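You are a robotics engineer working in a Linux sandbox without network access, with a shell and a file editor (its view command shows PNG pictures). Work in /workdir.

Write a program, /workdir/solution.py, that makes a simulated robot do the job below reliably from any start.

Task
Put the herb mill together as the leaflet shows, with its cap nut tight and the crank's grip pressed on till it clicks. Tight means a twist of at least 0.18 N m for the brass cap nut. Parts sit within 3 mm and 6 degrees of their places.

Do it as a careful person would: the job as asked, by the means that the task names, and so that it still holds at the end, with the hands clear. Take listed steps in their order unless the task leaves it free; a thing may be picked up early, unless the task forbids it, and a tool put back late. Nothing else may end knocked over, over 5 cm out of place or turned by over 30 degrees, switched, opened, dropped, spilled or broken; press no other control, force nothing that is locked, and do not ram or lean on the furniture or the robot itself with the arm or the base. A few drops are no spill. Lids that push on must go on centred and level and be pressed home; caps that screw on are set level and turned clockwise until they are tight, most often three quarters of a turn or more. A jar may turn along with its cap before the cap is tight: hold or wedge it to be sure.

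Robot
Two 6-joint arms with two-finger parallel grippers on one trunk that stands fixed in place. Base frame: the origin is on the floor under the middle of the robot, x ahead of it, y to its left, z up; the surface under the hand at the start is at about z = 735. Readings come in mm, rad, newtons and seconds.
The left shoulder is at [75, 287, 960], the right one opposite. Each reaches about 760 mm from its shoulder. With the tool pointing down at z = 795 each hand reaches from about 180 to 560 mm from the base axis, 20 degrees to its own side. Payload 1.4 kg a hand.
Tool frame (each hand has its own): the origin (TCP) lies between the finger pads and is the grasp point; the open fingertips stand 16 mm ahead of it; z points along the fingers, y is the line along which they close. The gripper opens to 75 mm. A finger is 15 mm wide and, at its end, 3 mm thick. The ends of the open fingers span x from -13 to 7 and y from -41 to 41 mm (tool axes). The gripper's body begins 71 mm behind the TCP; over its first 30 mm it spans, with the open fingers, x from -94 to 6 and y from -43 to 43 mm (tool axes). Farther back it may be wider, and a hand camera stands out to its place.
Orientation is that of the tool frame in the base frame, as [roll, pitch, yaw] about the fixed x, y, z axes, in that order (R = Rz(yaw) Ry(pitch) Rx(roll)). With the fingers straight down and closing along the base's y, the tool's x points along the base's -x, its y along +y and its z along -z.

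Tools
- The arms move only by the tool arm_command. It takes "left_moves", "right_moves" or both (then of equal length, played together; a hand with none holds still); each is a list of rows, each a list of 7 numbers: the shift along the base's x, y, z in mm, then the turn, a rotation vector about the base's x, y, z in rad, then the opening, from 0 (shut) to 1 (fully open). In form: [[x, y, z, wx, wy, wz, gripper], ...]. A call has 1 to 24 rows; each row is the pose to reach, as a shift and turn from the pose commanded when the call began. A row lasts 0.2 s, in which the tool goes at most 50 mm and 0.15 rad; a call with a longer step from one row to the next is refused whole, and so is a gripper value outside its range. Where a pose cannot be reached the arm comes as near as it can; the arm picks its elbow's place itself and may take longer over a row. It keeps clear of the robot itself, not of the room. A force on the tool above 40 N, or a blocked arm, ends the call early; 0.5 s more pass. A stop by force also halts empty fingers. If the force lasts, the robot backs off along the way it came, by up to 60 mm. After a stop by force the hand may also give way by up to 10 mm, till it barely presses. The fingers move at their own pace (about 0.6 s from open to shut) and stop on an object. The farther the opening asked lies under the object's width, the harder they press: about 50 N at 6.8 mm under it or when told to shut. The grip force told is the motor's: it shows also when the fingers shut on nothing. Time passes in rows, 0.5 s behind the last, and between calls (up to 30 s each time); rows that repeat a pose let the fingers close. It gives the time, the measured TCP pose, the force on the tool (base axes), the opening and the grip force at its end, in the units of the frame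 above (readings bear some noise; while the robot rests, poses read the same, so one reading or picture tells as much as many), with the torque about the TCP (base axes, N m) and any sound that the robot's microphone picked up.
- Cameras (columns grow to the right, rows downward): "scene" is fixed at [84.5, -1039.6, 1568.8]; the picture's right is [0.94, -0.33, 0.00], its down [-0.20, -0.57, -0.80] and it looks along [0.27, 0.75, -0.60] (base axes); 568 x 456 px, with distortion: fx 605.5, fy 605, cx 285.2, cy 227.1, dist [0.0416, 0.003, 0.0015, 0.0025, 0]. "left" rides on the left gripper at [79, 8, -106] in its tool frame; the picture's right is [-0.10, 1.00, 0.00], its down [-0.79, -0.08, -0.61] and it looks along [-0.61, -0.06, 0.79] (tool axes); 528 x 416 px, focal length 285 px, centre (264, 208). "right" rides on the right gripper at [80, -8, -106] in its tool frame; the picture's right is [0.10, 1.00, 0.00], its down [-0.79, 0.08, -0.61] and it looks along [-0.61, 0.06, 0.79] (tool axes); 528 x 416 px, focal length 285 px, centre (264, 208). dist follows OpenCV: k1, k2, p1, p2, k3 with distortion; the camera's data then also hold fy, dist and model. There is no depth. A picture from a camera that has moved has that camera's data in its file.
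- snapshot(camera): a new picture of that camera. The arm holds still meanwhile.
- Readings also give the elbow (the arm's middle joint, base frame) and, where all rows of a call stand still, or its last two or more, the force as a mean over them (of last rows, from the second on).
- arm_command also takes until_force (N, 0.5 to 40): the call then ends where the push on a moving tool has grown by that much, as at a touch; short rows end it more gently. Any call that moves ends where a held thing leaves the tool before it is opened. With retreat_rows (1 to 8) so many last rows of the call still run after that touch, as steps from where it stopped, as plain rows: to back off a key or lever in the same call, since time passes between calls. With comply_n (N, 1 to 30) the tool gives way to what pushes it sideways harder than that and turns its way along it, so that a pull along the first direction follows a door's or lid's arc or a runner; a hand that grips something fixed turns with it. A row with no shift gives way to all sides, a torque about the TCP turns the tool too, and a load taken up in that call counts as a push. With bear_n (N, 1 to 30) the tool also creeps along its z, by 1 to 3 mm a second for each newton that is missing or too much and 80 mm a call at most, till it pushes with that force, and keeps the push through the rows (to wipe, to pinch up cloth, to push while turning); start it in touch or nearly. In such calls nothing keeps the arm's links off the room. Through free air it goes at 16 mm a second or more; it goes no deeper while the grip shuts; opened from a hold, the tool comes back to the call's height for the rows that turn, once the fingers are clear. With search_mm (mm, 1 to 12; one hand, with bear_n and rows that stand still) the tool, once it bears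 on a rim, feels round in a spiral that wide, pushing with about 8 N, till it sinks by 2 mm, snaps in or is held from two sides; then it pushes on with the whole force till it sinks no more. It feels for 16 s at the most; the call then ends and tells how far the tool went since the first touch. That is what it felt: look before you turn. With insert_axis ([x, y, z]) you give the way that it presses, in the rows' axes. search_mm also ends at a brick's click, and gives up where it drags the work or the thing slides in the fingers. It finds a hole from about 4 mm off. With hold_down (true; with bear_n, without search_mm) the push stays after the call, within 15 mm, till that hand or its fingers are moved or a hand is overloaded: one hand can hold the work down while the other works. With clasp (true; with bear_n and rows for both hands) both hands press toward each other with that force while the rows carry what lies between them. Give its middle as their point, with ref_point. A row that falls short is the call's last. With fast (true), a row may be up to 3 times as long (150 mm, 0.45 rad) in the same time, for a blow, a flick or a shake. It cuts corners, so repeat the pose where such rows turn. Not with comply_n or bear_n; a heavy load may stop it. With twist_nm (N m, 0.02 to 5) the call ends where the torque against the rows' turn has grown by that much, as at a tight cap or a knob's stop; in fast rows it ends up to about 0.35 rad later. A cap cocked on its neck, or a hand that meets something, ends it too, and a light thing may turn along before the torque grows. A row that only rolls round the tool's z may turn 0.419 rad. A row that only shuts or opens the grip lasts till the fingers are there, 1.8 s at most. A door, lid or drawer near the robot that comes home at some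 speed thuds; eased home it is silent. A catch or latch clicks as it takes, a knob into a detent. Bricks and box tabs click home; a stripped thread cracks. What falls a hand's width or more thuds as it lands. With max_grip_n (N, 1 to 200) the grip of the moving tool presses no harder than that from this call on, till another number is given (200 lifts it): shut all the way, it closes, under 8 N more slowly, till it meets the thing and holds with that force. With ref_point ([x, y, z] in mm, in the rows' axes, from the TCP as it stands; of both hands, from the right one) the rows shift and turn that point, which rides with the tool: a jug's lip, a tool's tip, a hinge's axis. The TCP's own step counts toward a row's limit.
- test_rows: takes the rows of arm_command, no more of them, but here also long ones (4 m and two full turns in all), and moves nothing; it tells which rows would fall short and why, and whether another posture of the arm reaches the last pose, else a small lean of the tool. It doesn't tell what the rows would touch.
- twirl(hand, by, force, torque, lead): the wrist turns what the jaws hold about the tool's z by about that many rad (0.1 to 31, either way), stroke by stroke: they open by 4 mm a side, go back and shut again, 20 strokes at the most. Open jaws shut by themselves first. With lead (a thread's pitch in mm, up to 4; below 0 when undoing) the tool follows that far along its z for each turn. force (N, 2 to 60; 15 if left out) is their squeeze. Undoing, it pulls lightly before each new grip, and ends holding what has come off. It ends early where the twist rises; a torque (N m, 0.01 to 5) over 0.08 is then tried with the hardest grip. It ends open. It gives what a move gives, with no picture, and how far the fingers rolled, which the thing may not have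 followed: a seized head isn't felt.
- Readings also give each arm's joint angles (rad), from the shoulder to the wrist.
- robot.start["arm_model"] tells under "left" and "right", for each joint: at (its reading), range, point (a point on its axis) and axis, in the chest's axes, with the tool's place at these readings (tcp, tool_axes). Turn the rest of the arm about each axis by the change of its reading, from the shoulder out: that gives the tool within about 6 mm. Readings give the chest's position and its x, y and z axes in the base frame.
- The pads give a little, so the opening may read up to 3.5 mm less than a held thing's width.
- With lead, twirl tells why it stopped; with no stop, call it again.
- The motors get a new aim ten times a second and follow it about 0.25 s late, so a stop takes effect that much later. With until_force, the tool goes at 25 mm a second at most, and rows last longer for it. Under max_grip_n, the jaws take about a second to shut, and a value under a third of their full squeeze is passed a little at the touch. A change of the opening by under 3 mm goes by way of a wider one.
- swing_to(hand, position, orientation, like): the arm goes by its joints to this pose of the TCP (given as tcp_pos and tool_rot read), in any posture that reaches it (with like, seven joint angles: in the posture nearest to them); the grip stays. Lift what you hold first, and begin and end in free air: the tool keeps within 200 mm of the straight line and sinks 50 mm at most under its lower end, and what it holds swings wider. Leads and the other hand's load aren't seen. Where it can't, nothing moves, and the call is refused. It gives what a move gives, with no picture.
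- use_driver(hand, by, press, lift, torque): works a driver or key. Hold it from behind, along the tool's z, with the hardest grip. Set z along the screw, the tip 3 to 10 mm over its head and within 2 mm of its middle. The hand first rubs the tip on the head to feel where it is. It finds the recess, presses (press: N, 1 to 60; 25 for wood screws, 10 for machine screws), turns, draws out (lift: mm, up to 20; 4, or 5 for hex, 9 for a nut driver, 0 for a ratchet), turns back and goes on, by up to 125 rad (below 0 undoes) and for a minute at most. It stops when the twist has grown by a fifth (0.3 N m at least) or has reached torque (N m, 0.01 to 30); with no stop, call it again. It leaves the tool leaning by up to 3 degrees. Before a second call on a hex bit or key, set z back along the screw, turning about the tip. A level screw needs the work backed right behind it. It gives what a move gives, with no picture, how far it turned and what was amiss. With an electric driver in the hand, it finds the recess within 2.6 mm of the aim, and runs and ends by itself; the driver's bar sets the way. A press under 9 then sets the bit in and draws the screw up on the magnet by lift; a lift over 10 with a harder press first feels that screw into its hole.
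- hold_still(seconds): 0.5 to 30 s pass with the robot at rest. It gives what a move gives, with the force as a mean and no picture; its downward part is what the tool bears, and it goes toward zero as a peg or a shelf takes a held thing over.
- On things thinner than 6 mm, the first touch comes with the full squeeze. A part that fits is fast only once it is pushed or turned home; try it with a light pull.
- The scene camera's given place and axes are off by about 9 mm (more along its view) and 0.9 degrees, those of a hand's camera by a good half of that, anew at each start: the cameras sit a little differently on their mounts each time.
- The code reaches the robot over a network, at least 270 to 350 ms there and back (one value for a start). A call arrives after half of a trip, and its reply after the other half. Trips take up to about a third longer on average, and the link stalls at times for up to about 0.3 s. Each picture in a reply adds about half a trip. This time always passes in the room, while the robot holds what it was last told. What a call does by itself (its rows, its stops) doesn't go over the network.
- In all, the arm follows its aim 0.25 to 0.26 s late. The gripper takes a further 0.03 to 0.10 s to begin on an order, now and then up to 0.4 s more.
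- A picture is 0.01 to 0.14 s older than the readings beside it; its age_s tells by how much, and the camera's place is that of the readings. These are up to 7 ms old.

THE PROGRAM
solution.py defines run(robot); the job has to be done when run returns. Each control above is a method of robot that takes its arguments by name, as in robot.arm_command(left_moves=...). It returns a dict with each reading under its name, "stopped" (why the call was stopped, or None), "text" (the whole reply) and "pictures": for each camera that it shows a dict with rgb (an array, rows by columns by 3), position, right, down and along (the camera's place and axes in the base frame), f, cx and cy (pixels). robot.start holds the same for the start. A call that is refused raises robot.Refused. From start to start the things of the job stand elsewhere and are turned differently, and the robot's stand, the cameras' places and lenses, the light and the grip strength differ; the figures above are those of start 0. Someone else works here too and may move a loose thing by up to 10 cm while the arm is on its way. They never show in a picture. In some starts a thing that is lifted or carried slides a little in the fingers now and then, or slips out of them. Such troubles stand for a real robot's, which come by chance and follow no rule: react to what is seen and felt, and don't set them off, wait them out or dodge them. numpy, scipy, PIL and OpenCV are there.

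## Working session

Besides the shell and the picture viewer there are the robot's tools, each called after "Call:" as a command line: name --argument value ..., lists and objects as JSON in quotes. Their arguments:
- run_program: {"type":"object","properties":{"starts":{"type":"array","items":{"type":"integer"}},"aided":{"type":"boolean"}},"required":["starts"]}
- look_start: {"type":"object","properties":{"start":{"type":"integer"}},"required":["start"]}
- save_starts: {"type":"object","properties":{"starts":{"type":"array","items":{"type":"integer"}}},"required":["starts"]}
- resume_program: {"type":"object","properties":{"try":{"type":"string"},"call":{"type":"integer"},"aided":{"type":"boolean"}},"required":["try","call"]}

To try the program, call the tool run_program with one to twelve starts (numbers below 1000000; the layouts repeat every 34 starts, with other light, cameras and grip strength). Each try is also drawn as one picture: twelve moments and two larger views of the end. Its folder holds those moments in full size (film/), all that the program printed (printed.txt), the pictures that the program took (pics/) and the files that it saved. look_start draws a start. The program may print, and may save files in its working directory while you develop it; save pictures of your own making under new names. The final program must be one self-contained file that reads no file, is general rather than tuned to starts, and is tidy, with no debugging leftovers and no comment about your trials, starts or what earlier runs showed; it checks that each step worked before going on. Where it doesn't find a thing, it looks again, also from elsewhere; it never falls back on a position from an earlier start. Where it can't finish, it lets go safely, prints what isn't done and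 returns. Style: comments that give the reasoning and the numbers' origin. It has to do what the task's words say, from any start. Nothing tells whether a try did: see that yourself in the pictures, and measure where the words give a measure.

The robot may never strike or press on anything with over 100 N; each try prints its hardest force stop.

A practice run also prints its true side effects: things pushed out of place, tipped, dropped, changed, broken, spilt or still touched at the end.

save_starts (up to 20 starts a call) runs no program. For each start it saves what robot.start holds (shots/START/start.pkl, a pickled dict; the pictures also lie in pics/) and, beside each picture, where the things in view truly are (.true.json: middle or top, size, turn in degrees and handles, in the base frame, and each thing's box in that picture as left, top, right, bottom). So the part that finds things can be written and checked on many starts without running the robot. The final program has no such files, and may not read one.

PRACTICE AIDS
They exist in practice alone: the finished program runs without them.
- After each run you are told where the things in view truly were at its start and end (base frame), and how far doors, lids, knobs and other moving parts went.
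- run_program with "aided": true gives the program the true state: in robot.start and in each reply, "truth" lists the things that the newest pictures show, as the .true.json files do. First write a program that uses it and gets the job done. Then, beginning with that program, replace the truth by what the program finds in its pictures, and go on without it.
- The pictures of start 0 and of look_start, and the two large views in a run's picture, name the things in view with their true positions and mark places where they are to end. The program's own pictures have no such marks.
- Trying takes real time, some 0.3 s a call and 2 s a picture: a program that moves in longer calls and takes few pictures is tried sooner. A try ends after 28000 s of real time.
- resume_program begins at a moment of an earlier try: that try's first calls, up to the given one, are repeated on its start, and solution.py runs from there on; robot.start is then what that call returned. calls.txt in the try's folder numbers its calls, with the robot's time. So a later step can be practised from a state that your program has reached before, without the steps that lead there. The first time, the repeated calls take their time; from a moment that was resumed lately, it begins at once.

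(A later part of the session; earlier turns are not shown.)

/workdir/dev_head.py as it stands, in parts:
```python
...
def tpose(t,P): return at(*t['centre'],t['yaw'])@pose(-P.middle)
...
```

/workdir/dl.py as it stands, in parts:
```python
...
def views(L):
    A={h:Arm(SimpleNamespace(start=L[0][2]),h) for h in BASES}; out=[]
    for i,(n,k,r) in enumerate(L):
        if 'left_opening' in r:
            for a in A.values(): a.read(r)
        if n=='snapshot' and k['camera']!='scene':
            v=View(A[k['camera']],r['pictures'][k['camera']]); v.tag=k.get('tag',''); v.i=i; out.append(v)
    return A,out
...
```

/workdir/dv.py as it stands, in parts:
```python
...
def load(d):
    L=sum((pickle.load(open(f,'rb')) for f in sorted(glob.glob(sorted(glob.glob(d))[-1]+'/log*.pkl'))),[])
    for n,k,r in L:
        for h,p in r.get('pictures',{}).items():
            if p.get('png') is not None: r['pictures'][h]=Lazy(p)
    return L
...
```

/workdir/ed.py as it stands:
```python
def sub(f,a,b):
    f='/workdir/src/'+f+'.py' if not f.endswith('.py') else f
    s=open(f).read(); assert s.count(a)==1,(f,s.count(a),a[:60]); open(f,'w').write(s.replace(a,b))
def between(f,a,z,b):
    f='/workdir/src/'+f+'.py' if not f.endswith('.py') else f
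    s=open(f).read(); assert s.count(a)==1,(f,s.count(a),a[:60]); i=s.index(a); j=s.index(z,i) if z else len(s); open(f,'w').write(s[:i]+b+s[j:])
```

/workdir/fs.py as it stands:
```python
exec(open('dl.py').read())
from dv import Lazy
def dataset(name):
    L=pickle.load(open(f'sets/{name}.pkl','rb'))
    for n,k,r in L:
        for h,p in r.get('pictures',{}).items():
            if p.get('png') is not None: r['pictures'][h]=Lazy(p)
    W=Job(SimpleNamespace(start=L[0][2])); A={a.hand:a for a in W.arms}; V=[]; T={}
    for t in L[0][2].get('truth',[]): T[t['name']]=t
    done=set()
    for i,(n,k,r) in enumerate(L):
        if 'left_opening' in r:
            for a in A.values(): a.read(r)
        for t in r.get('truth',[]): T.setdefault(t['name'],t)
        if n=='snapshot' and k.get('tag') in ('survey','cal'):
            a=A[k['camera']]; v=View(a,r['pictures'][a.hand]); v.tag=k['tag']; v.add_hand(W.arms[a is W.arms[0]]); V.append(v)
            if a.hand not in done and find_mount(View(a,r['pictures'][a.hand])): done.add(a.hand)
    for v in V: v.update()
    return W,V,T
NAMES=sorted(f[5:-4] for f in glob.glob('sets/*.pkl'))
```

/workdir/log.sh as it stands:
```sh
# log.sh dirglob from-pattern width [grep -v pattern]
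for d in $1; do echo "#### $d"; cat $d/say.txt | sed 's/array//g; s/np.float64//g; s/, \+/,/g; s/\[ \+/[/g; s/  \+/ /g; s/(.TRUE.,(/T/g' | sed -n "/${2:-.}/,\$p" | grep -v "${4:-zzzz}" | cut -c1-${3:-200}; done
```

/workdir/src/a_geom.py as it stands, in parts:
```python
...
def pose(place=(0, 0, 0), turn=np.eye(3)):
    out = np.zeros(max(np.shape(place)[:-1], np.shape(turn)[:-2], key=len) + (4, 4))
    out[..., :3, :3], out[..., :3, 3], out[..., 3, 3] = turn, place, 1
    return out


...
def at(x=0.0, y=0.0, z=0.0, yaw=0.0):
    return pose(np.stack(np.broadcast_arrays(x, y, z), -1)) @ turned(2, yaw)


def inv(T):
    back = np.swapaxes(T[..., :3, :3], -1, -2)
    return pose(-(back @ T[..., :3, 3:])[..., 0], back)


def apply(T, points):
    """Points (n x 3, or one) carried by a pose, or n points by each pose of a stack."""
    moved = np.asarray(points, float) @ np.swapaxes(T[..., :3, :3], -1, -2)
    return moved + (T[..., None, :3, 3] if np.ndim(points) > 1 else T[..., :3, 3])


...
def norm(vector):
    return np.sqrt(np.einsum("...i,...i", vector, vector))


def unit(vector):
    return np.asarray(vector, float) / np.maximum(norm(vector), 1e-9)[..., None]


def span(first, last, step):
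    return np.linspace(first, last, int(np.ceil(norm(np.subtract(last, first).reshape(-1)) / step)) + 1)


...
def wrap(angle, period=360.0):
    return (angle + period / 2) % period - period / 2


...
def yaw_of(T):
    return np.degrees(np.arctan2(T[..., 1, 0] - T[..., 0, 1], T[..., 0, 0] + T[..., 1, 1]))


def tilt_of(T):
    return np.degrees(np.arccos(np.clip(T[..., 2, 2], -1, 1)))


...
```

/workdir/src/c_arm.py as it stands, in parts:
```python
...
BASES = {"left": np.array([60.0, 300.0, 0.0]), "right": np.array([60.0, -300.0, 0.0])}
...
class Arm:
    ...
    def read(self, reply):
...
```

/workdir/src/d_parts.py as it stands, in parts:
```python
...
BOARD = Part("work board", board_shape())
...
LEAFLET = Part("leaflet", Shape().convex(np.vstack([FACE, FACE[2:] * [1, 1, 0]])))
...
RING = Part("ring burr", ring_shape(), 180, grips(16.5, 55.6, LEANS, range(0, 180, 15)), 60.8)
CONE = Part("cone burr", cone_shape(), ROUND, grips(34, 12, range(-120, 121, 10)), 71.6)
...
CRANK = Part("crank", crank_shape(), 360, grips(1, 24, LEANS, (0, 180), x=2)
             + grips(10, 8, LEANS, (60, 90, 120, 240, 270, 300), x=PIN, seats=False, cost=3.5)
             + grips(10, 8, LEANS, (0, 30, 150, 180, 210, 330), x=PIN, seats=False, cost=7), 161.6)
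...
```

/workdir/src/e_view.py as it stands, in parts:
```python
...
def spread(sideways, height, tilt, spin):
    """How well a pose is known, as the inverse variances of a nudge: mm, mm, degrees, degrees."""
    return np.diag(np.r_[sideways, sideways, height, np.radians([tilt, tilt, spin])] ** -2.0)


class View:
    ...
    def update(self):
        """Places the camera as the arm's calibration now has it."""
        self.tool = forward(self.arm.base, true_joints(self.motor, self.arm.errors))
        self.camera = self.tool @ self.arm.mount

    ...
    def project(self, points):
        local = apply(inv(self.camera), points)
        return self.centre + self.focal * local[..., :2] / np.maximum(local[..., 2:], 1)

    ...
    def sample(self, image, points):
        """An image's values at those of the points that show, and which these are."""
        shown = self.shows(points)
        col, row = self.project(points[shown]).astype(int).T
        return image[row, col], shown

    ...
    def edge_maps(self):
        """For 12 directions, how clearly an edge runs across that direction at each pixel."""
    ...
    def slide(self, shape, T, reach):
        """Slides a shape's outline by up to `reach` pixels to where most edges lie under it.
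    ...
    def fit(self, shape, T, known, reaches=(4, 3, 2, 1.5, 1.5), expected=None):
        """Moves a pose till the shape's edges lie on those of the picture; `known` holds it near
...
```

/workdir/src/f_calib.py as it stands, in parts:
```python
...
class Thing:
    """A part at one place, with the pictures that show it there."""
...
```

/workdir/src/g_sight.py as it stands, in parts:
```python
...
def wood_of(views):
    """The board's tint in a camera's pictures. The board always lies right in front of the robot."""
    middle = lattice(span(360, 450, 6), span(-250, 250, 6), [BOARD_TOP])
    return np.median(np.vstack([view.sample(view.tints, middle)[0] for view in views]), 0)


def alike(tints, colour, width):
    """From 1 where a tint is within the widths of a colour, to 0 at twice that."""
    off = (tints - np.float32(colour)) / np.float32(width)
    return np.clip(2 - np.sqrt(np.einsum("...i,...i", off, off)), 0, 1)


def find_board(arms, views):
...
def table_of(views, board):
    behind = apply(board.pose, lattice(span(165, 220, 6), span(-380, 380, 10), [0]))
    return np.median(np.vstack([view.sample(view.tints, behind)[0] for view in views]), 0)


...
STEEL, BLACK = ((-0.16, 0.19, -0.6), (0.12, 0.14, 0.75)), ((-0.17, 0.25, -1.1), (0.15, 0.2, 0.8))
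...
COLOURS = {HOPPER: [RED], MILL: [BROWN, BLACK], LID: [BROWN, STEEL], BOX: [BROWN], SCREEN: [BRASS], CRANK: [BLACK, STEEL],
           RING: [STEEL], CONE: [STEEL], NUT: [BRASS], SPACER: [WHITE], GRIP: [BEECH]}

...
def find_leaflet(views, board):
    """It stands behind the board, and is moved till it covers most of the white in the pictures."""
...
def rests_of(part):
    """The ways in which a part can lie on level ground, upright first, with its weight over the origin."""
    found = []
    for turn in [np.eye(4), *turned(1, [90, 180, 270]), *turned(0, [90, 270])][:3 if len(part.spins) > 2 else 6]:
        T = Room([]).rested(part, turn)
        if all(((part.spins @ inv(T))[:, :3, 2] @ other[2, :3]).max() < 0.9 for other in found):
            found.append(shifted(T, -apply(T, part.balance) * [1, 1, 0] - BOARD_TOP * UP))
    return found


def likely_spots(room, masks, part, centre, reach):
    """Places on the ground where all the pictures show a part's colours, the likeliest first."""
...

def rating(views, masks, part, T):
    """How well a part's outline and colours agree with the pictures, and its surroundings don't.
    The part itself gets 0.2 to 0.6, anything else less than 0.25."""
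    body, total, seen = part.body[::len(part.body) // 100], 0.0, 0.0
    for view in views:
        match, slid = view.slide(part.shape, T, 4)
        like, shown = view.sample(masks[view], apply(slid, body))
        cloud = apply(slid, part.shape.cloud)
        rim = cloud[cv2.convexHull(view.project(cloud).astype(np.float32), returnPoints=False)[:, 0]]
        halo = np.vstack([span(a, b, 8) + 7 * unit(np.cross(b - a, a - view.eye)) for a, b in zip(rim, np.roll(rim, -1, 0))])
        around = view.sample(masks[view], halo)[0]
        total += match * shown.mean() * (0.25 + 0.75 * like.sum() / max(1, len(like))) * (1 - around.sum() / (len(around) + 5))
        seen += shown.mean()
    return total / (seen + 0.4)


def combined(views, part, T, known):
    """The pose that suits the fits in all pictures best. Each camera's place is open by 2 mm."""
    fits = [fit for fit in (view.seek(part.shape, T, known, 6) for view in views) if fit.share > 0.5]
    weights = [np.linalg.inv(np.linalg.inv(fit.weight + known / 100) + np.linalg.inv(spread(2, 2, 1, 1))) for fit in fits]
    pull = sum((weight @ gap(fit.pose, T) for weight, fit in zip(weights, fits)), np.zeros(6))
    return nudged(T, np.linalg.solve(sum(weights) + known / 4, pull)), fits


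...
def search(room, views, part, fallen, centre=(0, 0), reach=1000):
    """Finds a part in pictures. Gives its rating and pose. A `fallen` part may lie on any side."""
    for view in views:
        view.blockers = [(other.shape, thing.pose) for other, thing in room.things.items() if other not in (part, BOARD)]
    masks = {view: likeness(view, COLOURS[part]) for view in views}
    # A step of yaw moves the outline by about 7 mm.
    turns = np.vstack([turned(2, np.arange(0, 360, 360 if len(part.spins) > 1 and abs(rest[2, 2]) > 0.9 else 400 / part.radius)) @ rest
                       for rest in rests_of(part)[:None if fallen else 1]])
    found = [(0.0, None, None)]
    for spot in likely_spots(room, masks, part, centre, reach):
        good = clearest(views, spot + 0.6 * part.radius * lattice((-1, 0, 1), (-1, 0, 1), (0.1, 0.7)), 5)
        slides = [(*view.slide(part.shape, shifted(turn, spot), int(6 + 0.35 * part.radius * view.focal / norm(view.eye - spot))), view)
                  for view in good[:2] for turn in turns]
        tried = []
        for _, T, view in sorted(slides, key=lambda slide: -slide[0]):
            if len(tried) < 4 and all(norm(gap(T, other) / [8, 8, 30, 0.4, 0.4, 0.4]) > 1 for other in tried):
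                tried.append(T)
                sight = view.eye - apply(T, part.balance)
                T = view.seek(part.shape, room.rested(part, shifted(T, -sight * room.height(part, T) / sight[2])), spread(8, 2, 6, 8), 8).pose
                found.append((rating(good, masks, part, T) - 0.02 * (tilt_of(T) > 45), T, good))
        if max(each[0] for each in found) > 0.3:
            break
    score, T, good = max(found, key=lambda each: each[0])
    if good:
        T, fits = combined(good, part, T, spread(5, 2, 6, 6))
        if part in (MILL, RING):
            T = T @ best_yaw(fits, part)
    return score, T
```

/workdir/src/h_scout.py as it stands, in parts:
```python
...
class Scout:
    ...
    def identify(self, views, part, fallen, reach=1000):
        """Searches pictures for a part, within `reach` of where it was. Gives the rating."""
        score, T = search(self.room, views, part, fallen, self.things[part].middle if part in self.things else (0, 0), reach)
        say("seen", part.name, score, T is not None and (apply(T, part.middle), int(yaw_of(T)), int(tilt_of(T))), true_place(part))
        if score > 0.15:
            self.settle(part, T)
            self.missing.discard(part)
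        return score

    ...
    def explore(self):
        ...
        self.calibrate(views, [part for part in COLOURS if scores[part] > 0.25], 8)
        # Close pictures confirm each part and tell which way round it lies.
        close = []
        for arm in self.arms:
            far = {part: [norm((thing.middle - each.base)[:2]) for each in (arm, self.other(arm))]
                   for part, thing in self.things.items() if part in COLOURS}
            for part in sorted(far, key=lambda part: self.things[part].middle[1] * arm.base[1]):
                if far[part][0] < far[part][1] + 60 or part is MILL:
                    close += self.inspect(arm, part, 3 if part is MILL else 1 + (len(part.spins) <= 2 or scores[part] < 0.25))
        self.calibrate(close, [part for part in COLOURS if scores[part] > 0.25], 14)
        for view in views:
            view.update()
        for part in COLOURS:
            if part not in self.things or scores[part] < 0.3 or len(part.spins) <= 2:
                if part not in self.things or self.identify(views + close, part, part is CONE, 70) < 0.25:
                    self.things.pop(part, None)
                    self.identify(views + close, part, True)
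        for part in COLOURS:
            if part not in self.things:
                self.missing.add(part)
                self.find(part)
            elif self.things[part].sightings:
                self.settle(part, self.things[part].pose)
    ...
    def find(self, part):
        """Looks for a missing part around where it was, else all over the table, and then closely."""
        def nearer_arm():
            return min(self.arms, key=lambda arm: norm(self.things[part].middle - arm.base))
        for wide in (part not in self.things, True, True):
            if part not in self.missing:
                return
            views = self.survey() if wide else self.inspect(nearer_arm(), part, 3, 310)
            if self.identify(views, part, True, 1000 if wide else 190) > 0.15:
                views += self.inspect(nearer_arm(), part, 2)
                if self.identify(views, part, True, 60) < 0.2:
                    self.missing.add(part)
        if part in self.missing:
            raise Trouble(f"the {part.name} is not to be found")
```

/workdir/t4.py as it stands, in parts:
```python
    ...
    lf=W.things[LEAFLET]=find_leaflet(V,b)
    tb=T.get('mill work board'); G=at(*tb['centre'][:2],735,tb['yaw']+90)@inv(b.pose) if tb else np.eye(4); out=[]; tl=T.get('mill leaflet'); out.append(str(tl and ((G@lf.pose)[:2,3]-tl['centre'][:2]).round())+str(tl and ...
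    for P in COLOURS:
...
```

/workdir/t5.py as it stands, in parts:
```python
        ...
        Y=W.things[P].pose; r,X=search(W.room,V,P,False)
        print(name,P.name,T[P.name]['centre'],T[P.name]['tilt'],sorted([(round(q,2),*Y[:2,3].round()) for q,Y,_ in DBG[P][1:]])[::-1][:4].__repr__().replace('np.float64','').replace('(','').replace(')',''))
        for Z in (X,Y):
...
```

View /workdir/v/a.png

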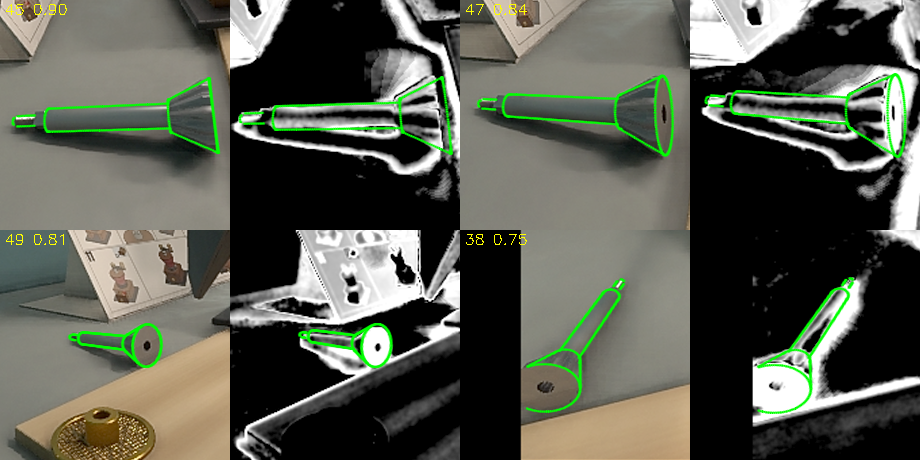

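```bash
cd /workdir; export OPENBLAS_NUM_THREADS=1; python3 - <<'E'
from ed import *
sub('g_sight','CONE: [STEEL],','CONE: [STEEL, BLACK],')
sub('g_sight','''    return found


def likely_spots''','''    heights = [apply(T, part.balance)[2] for T in found]
    return [T for T, height in zip(found, heights) if T is found[0] or height < min(heights) + 20]


def likely_spots''')
E
cat > t9.py <<'E'
exec(open('fs.py').read())
import sys
REC=[]
def rating(views,masks,part,T):
    body=part.body[::len(part.body)//100]; rows=[]
    for view in views[:4]:
        match,slid=view.slide(part.shape,T,4); fit=view.fit(part.shape,slid,spread(5,3,5,5),(3,2,1.5,1.5)); slid=fit.pose
        like,shown=view.sample(masks[view],apply(slid,body)); cloud=apply(slid,part.shape.cloud)
        rim=cloud[cv2.convexHull(view.project(cloud).astype(np.float32),returnPoints=False)[:,0]]
        halo=np.vstack([span(a,b,8)+7*unit(np.cross(b-a,a-view.eye)) for a,b in zip(rim,np.roll(rim,-1,0))]); around=view.sample(masks[view],halo)[0]
        rows.append((shown.mean(),match,fit.share,like.sum()/max(1,len(like)),around.sum()/(len(around)+5),fit.length))
    REC.append((name,part.name,norm(apply(T,part.middle)-TR.middle),abs(wrap(yaw_of(T)-yaw_of(TR.pose))) if len(part.spins)==1 else 0,tilt_of(T),np.array(rows))); return 0.1
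ls=likely_spots; likely_spots=lambda *a: itertools.islice(ls(*a),5)
for name in sys.argv[2:]:
    W,V,T=dataset(name); V=[v for v in V if v.tag=='survey']
    for a in W.arms: a.wood=wood_of([v for v in V if v.arm is a])
    b=W.things[BOARD]=find_board(W.arms,V)
    for a in W.arms: a.table=table_of([v for v in V if v.arm is a],b)
    W.things[LEAFLET]=find_leaflet(V,b); tb=T['mill work board']; G=b.pose@inv(at(*tb['centre'][:2],735,tb['yaw']+90))
    for P in COLOURS:
        if P.name not in T: continue
        TR=Thing(P,G@tpose(T[P.name])); search(W.room,V,P,P is CONE); W.things[P]=TR
    pickle.dump(REC,open(sys.argv[1],'wb'))
E
(python3 t9.py /tmp/r1.pkl 010_0 010_1 010_8 010_3 010_10 > /tmp/o1 2>&1 &  python3 t9.py /tmp/r2.pkl 040_11 040_12 040_17 040_21 040_20 > /tmp/o2 2>&1 &) ; sh log.sh 'runs/040_start2[12]' '== catch' 170 'seen' | head -50
```

```text
#### runs/040_start21
[916] == catch box right lean 0 final False 15.97 [313.8 -101.3 744. ]
[920] found off by [-0.9 -1.6 0.7 -1.1 -0. -1.1]
[933] picked [1.8 0.9 1.3 1.4 0.5 -0.1] 54.00 0.6551407 [-0.2 0.2 -0.1]
[940] == catch box left lean 40 final True 6.64 [308.4 160.4 758.1]
[943] found off by [1.7 -2.7 -0.5 0.1 0.4 -0.3]
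[953] picked [0.4 -0.2 -0.8 0.5 -0.5 0.7] 54.30 0.7255233 [-0. -0.2 -0. ]
[962] aim [3. -29.4 3.4 0.7 0.1] 3.41 {'body': 88,'rank': 98,' box': 75} T[1.4,-105.6,2.2]),-1.0,1)
[973] aim [-1.3 -27.4 6.2 1.1 1.3] 2.35 {'body': 85,'rank': 98,' box': 75} T[-1. ,-103.4,5.2]),-1.0,2)
[984] aim [0.3 -26.8 6.8 2. 1.1] 3.38 {'body': 82,'rank': 76,' box': 81} T[-1. ,-103.4,6.2]),-1.0,2)
[995] aim [-0. -26.4 6.8 2.8 0.1] 4.09 {'body': 81,'rank': 99,' box': 82} T[-1. ,-103.4,7.2]),-1.0,3)
[1006] aim [-0.4 -25.6 6.3 3.9 0.3] 4.21 {'body': 86,'rank': 79,' box': 77} T[-0.1,-103. ,7.2]),-1.0,4)
[1018] box at [-0.5 -24.5 -0.9 4.6 0.6 -0. ] {'body': 84,'rank': 78,' box': 80} T[-1.5,-102.6,0.2]),0.0,5)
[1021] box at [2.1 -7.4 1.8 1.9 -0.3 -0. ] {'body': 85,'rank': 80,' box': 83} T[0.5,-85.5,1.2]),0.0,2)
[1027] sits? catch box 0.72 -7.78 [0.6 7.7 0.3 0.3 0.4 -0. ] T[1. ,-65.8,-0.8]),1.0,0)
[1027] push 0.00 30 50 -10
[1029] pushed [-6.7 7.5 5.2] [-10.7 -11.5 22.4]
[1035] sits? catch box 0.80 1.64 [-1. -1.6 0.1 -1.4 0.5 0. ] T[-0.9,-21.1,-0.8]),0.0,0)
[1035] mill [402.0,106.0,786.0]
[1035] TROUBLE the catch box is not all the way in
[1039] push 0.00 30 0 20
[1041] pushed [-6.8 1.3 2.7] [5.6 -24.1 17.9]
[1047] sits? catch box 0.85 1.57 [-0.9 -1.6 0.2 -1.5 0. 0. ] T[-0.5,-21.1,-0.8]),0.0,0)
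[1047] mill [402.0,106.0,786.0]
[1047] TROUBLE the catch box is not all the way in
[1051] push 0.00 30 0 20
[1053] pushed [-5.8 1.5 2.6] [0.1 -27.2 18.2]
[1059] sits? catch box 0.82 1.60 [-0.6 -1.6 0. -1.9 -0.5 -0. ] T[-0. ,-22. ,-0.8]),0.0,0)
[1059] mill [403.0,106.0,786.0]
[1059] TROUBLE the catch box is not all the way in
[1063] push 0.00 30 0 20
[1065] pushed [-4. 0.6 1.9] [1.5 -26.4 18.2]
[1071] sits? catch box 0.81 1.56 [-0.8 -1.6 0.1 -1.8 -0.4 0. ] T[-0. ,-22. ,-0.8]),0.0,0)
[1071] mill [403.0,106.0,786.0]
[1071] TROUBLE the catch box is not all the way in
[1075] push 0.00 30 0 20
[1077] pushed [-5.3 2. 2.1] [1.3 -27.1 18.3]
[1083] sits? catch box 0.79 1.51 [-1.1 -1.5 0.1 -1.2 0.5 0. ] T[-0. ,-22. ,-0.8]),0.0,0)
[1083] mill [403.0,106.0,786.0]
[1083] TROUBLE the catch box is not all the way in
[1087] Traceback (most recent call last):
 File "solution.py",line 2059,in run
 robot.keep('box',W); W.persist(BOX,W.put_box); W.persist(None,W.push_box)
 ~~~~~~~~~^^^^^^^^^^^^^^^^^
 File "solution.py",line 1945,in persist
 raise trouble
 File "solution.py",line 1932,in persist
 return action()
 File "solution.py",line 1859,in push_box
 raise Trouble("the catch box is not all the way in")
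```

```bash
cd /workdir; for d in runs/040_start*; do if grep -q '== crank grip' $d/say.txt; then echo "## $d"; sed -n '/== crank grip/,/== catch/p' $d/say.txt | grep -E 'pressed|press |snap|TROUBLE|sits|== crank' | sed "s/array//g; s/np.float64//g; s/{[^}]*}//; s/  */ /g; s/'TRUE', /T/" | cut -c1-130 | head -9; fi; done; cat /tmp/o1 /tmp/o2; pgrep -f t9.py
```

```text
## runs/040_start12
[1027] == crank grip right lean 30 final True 4.45 [367.2 106.9 912. ]
[1073] !! arm_command None ['heard: snap']
[1075] pressed [ 1.4 2.3 0.4 -0.1 -2. -0. ] [1.2 2.9 5. ] (T([71.7, 8.1, -0.4]), 139.0, 3)
[1084] sits? crank grip 0.93 -0.58 [-0.1 0.6 -0.6 0.7 -1.2 -0. ] (T([71. , 6. , 0.6]), 138.0, 2)
## runs/040_start16
[867] == crank grip right lean 30 final True 4.46 [354. 96.3 914.5]
[871] == crank grip right lean 30 final True 4.46 [354. 96.3 914.5]
[874] == crank grip right lean 30 final True 4.54 [354. 96.3 914.5]
[876] == crank grip right lean -20 final True 5.02 [354. 96.3 914.5]
[879] == crank grip right lean -20 final True 5.07 [354. 96.3 914.5]
[882] == crank grip right lean 30 final True 5.11 [354. 96.3 914.5]
[885] TROUBLE the crank grip does not sit well in the fingers
[889] == crank grip right lean 30 final True 5.67 [354. 96.3 914.5]
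[892] == crank grip right lean 30 final True 5.74 [354. 96.3 914.5]
## runs/040_start17
[809] == crank grip left lean 30 final True 3.34 [345.7 108.5 913. ]
[857] !! arm_command None ['heard: snap']
[859] pressed [-0.3 -0.9 -0. -0.4 0.3 0. ] [-0.1 0.7 5.4] (T([72.8, -0.7, -0.4]), -109.0, 3)
[868] sits? crank grip 0.87 0.97 [ 0.3 -1.6 1. -0.6 0.6 0. ] (T([71.4, -3.5, -0.4]), -109.0, 2)
## runs/040_start21
[790] == crank grip right lean -20 final True 2.87 [365.8 41.4 912.9]
[828] pressed [ 2. 0.9 4.1 -1.7 -0.9 -0. ] [ 0.2 -0.3 5. ] (T([74.1, 4.5, -1.4]), 178.0, 8)
[846] pressed [ 1.4 -0.9 19.6 0.5 0. -0. ] [0.6 0.5 6. ] (T([77.4, 10.9, 14.6]), 179.0, 9)
[868] pressed [ 1.9 -2.6 19.2 6.4 -0.2 0. ] [-1.7 -3.6 0.8] (T([76.8, 14. , 13.6]), -179.0, 13)
[883] pressed [ 1.1 0.8 19.7 -4.8 -1.3 -0. ] [1.7 1.9 3.6] (T([76. , 13.5, 16.6]), -177.0, 6)
[907] pressed [ 3.2 1.2 2.2 -2.8 -0.7 -0. ] [-1.3 -1.8 2.4] (T([73.7, 13.4, -1.4]), -175.0, 7)
[908] press 12 [0.9 3.1 4.4] (T([73.5, 17.9, -1.4]), -174.0, 9)
[909] !! arm_command None ['heard: snap']
[909] press 18 [-1. -1. 4.] (T([73.8, 21.5, -2.4]), -174.0, 7)
## runs/040_start5
[922] == crank grip right lean -30 final True 3.84 [356.9 84.2 917.2]
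[968] pressed [-4.3 1.4 3.8 -1.1 2.4 -0. ] [ 0.4 -0.4 4.2] (T([72.1, -1.3, 2.6]), 71.0, 9)
[995] pressed [-1.6 1.2 2.6 -2.3 1. 0. ] [3.5 1.1 2.4] (T([72.1, -2.7, 2.6]), 73.0, 9)
[996] press 12 [4.4 1.2 3.3] (T([72.8, -4.8, 0.6]), 71.0, 9)
[997] press 18 [-1.4 -2.5 5.5] (T([74.1, -9.1, -1.4]), 71.0, 8)
[998] press 24 [-1.3 -1.8 6. ] (T([ 74.1, -10.5, -1.4]), 71.0, 8)
[998] TROUBLE the grip does not click
[1010] sits? crank grip 0.50 inf [0. 0. 0. 0. 0. 0.] (T([ 71.2, -13.3, 0.6]), 71.0, 3)
[1012] TROUBLE no hand can take the crank grip from where it lies to where it belongs
3630
3631
```

```bash
cd /workdir; export OPENBLAS_NUM_THREADS=1; pgrep -f t9.py; cat > t10.py <<'E'
import pickle,numpy as np,collections
R=pickle.load(open('/tmp/r1.pkl','rb'))+pickle.load(open('/tmp/r2.pkl','rb'))
def mk(f):
    def g(r): 
        if not len(r): return 0
        s,m,sh,c,h,L=r.T; return (s*f(m,sh,c,h)).sum()/(s.sum()+0.4)
    return g
F={'old':lambda m,sh,c,h:m*(.25+.75*c)*(1-h),'a':lambda m,sh,c,h:sh*(.4+.6*c)*(1-.5*h),'b':lambda m,sh,c,h:sh**2*(.4+.6*c)*(1-.5*h),'c':lambda m,sh,c,h:sh*m*2*(.5+.5*c)*(1-.5*h),'d':lambda m,sh,c,h:sh**2*(.25+.75*c)*(1-.7*h)}
for k,f in F.items():
    g=mk(f); B=collections.defaultdict(lambda:[0,0])
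    for n,p,d,y,t,r in R:
        good=d<13 and y<12
        if good or d>22 or y>30: B[n,p][0 if good else 1]=max(B[n,p][0 if good else 1],g(r))
    P=collections.defaultdict(list)
    for (n,p),v in B.items(): P[p].append(v)
    print(k,' | '.join(f"{p.replace(' burr','')[-4:]} {100*np.sort(np.array(v)[:,0])[0]:.0f},{100*np.median(np.array(v)[:,0]):.0f}/{100*np.array(v)[:,1].max():.0f}" for p,v in P.items()),'wrong',sum(v[0]<v[1] for v in B.values()))
E
python3 t10.py; cat > t11.py <<'E'
exec(open('dl.py').read())
for s in range(34):
    T={}
    import json
    for f in glob.glob(f'shots/{s}/pics/*.true.json'):
        j=json.load(open(f)); T.update({t['name']:t for t in (j if isinstance(j,list) else j.get('things',j))})
    m=T['mill body']; d=min(norm(np.array(m['centre'])[:2]-b[:2]) for b in BASES.values())
    if d>555: print(s,int(d),m['centre'],m['tilt'],T.get('mill work board',{}).get('centre'))
E
python3 t11.py; for s in 13 20; do grep -A7 '== mill' runs/040_start$s/say.txt | head -6 | cut -c1-170; done; grep -h '== mill' runs/040*/say.txt | cut -d' ' -f5-7 | sort | uniq -c | tr '\n' ' '
```

```text
3630
3631
old pper 0,56/21 | body 36,43/43 |  lid 36,44/22 |  box 32,40/33 | reen 28,35/16 | rank 0,20/41 | ring 27,29/20 | cone 0,10/22 |  nut 31,41/20 | acer 29,38/14 | grip 28,42/15 wrong 8
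a pper 0,57/24 | body 59,63/63 |  lid 56,65/34 |  box 54,55/45 | reen 44,53/22 | rank 0,29/45 | ring 43,48/32 | cone 0,25/47 |  nut 48,57/41 | acer 51,60/23 | grip 62,71/27 wrong 7
b pper 0,39/9 | body 49,51/53 |  lid 45,56/18 |  box 37,43/32 | reen 33,44/9 | rank 0,22/26 | ring 30,34/15 | cone 0,20/33 |  nut 38,49/29 | acer 38,56/14 | grip 56,64/14 wrong 7
c pper 0,82/19 | body 69,77/79 |  lid 64,84/24 |  box 59,65/49 | reen 54,69/19 | rank 0,32/49 | ring 44,54/19 | cone 0,23/35 |  nut 55,79/47 | acer 57,81/17 | grip 59,80/20 wrong 7
d pper 0,38/8 | body 45,49/50 |  lid 42,54/17 |  box 35,40/29 | reen 29,40/8 | rank 0,21/25 | ring 27,31/14 | cone 0,17/31 |  nut 36,46/24 | acer 35,51/9 | grip 52,61/11 wrong 7
2 578 [604.0, -102.0, 786.0] 0 [498.0, -27.0, 745.0]
13 596 [628.0, -119.0, 784.0] 5 [461.0, -34.0, 745.0]
20 635 [632.0, -22.0, 783.0] 5 [456.0, 6.0, 745.0]
24 594 [592.0, 34.0, 782.0] 5 [411.0, 66.0, 745.0]
25 579 [605.0, -104.0, 785.0] 2 [483.0, -94.0, 745.0]
29 558 [565.0, -61.0, 784.0] 2 [424.0, -67.0, 745.0]
30 593 [574.0, 4.0, 784.0] 6 [418.0, -8.0, 745.0]
[77] == mill body right lean 40 final False 11.49 [433.5 136.  744. ]
[80] found off by [-1.4 -0.6 -2.1 -0.2  0.4 -0.4]
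[85] crept right [ 0.   0.  15.1 -8.   0.   0. ]
[95] crept right [ 0.   0.  -4.8 12.6  0.   0. ]
[98]   !! arm_command stopped in row 10 (right hand): the arm was blocked; the commanded pose is now the measured one ['stopped in row 10 (right hand): the arm was blocke
[99] picked [ 0.9  0.3 -0.8  0.2 -0.1  0.2] 7.50 0.34758762 [0. 0. 0.]
[137] == mill body right lean 50 final False 12.00 [414.8 156.  744. ]
[139] found off by [-4.7 -1.1 -4.1 -0.9 -1.7 -0.4]
[144] crept right [0.  0.  9.9 0.  0.  0. ]
[148]   !! arm_command stopped in row 10 (right hand): the arm was blocked; the commanded pose is now the measured one ['stopped in row 10 (right hand): the arm was block
[149] picked [ 0.1  0.9  0.5  0.2 -0.6  0.3] 7.60 0.42206514 [0. 0. 0.]
[151]   !! arm_command stopped in row 18 (right hand): the arm was blocked; the commanded pose is now the measured one ['stopped in row 18 (right hand): the arm was block
      2 left lean -10       4 left lean 0       1 left lean 20       2 left lean 30       1 right lean -10       1 right lean -20       1 right lean 30       1 right lean 40       1 right lean 50 
```

```bash
cd /workdir; export OPENBLAS_NUM_THREADS=1; ps -o pid,etime,time,rss,cmd -p 3630,3631 | cut -c1-70; cat >> t10.py <<'E'
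print(sorted({r[0] for r in R}))
g=mk(F['c'])
for n in sorted({r[0] for r in R}):
  for p in ('cone burr','crank','red hopper','mill body'):
    L=sorted([(int(100*g(r)),int(d),int(y),int(t)) for a,b,d,y,t,r in R if (a,b)==(n,p)])[::-1]
    if L and (L[0][1]>13 or L[0][2]>12 or L[0][0]<40): print(n,p,L[:3],'nearest',min(L,key=lambda x:x[1]))
E
python3 t10.py | tail -n +6
```

```text
  PID     ELAPSED     TIME   RSS CMD
['010_0', '010_1', '010_3', '010_8', '040_11', '040_12', '040_17']
010_0 crank [(22, 83, 18, 9), (14, 361, 25, 7), (14, 352, 162, 17)] nearest (11, 78, 172, 9)
010_1 cone burr [(27, 392, 0, 94), (25, 395, 0, 94), (22, 443, 0, 94)] nearest (12, 239, 0, 94)
010_8 cone burr [(26, 393, 0, 104), (17, 387, 0, 94), (16, 418, 0, 95)] nearest (13, 365, 0, 95)
010_8 crank [(22, 713, 66, 8), (21, 716, 62, 9), (19, 701, 80, 3)] nearest (8, 362, 128, 1)
040_11 crank [(27, 625, 16, 6), (21, 507, 94, 26), (20, 623, 170, 5)] nearest (11, 498, 139, 2)
040_12 red hopper [(48, 19, 0, 1), (38, 18, 0, 1), (34, 19, 0, 2)] nearest (38, 18, 0, 1)
040_17 cone burr [(17, 397, 0, 97), (17, 256, 0, 97), (17, 250, 0, 90)] nearest (17, 250, 0, 90)
```

```bash
cd /workdir; export OPENBLAS_NUM_THREADS=1; pkill -f t9.py; python3 - <<'E'
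from ed import *
between('g_sight','def rating(','def combined','''def rating(views, masks, part, T):
    """How well a part's outline and colours agree with the pictures, and its surroundings don't.
    The part itself gets 0.4 to 0.9, other things up to 0.35."""
    body, total, seen = part.body[::len(part.body) // 100], 0.0, 0.0
    for view in views[:4]:
        match, slid = view.slide(part.shape, T, 4)
        fit = view.fit(part.shape, slid, spread(5, 3, 5, 5), (3, 2, 1.5, 1.5))
        like, shown = view.sample(masks[view], apply(fit.pose, body))
        cloud = apply(fit.pose, part.shape.cloud)
        rim = cloud[cv2.convexHull(view.project(cloud).astype(np.float32), returnPoints=False)[:, 0]]
        halo = np.vstack([span(a, b, 8) + 7 * unit(np.cross(b - a, a - view.eye)) for a, b in zip(rim, np.roll(rim, -1, 0))])
        around = view.sample(masks[view], halo)[0]
        total += shown.mean() * match * fit.share * (1 + like.sum() / max(1, len(like))) * (1 - around.sum() / (2 * len(around) + 10))
        seen += shown.mean()
    return total / (seen + 0.4)


''')
sub('g_sight','> 0.3:\n            break','> 0.5:\n            break')
sub('g_sight','- 0.02 * (tilt','- 0.03 * (tilt')
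p='/workdir/src/h_scout.py'; s=open(p).read()
s=s.replace('scores[part] < 0.3 ','scores[part] < 0.5 ').replace('> 0.25]','> 0.42]').replace('scores[part] < 0.25','scores[part] < 0.42').replace('70) < 0.25','70) < 0.38').replace('> 0.15:\n            self.settle','> 0.25:\n            self.settle').replace('190) > 0.15','190) > 0.25').replace('60) < 0.2:','60) < 0.35:')
open(p,'w').write(s)
E
cat > t12.py <<'E'
exec(open('fs.py').read())
import sys
def mk(steel,wabs,loc,busy):
    def f(view,P):
        cols=[steel if c is STEEL else c for c in COLOURS[P]]
        bare=np.maximum(alike(view.relief,(*view.arm.table[:2],0),(0.035,0.04,loc)),alike(view.tints,view.arm.table,(0.035,0.04,wabs)))
        m=np.max([alike(view.tints,view.arm.wood+c,w) for c,w in cols],0)*(1-bare)
        if busy:
            if not hasattr(view,'busy'): view.busy=np.clip(cv2.GaussianBlur(view.edge_maps[::2,64:-64,64:-64].mean(0,dtype=np.float32),(0,0),5)/busy,0,1)
            m=m*view.busy
        return m
    return f
S0=((-0.12,0.14,-0.8),(0.1,0.13,0.6)); S1=((-0.15,0.18,-0.8),(0.11,0.13,0.6))
VAR=[mk(S0,0.5,0.13,0),mk(S1,0.25,0.13,0),mk(S1,0.25,0.13,30),mk(S0,0.3,0.001,30)]
for name in sys.argv[1:]:
    W,V,T=dataset(name); V=[v for v in V if v.tag=='survey']
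    for a in W.arms: a.wood=wood_of([v for v in V if v.arm is a])
    b=W.things[BOARD]=find_board(W.arms,V)
    for a in W.arms: a.table=table_of([v for v in V if v.arm is a],b)
    W.things[LEAFLET]=find_leaflet(V,b); tb=T['mill work board']; G=b.pose@inv(at(*tb['centre'][:2],735,tb['yaw']+90)); out=[]
    for P in COLOURS:
        if P.name not in T: continue
        X=G@tpose(T[P.name])
        if P in (CRANK,RING,CONE):
            for v in V: v.blockers=[(o.shape,t.pose) for o,t in W.things.items() if o is not BOARD]
            out.append(' '.join(str(([k for k,s in enumerate(likely_spots(W.room,{v:f(v,P) for v in V},P,(0,0),1000)) if norm((s-apply(X,P.balance))[:2])<25]+['X'])[0]) for f in VAR))
        W.things[P]=Thing(P,X)
    if set(''.join(out))-set('0 '): print(name,' | '.join(out),flush=True)
E
(python3 t12.py $(ls sets | sed 's/.pkl//' | head -11) > /tmp/o1 2>&1 &  python3 t12.py $(ls sets | sed 's/.pkl//' | tail -12) > /tmp/o2 2>&1; wait); cat /tmp/o1 /tmp/o2
```

```text
010_0 3 4 4 4 | 0 0 0 0 | 2 2 1 1
010_1 2 2 2 3 | 3 1 1 3 | 3 3 3 3
010_10 1 1 1 1 | 1 1 1 1 | 1 1 1 1
010_2 0 0 0 0 | 2 2 2 2 | 1 1 1 1
010_3 1 0 0 1 | 1 1 1 2 | 0 0 0 0
010_4 0 0 0 1 | 1 1 1 1 | 0 0 0 0
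010_5 0 1 2 2 | 1 8 7 2 | 1 2 2 2
010_6 1 1 1 1 | 1 1 1 1 | 3 7 3 2
010_7 1 2 2 2 | X X X 1 | 0 0 0 0
010_8 9 10 9 9 | 0 0 0 0 | 4 7 2 1
010_9 1 2 5 2 | 1 2 2 1 | 2 2 2 2
040_11 8 9 9 9 | 0 2 2 2 | 4 2 2 2
040_12 0 0 0 0 | 1 0 0 1 | 1 1 1 1
040_13 1 1 1 1 | 1 X X 1 | 1 1 1 1
040_15 0 0 0 0 | 3 7 9 3 | 0 0 0 0
040_16 1 1 1 1 | 1 7 7 1 | 0 1 1 1
040_17 0 0 0 0 | 1 X X 1 | 1 1 1 1
040_19 1 0 1 1 | 1 10 10 1 | 0 1 1 0
040_20 0 0 0 0 | 1 1 1 1 | 1 1 1 1
040_21 1 2 1 2 | 1 X X 1 | 2 5 5 2
040_22 2 2 1 1 | 1 2 2 1 | 2 3 2 1
040_5 0 1 2 2 | 1 X X 2 | 1 2 2 2
040_7 1 1 2 2 | 1 X X 1 | 0 0 0 0
```

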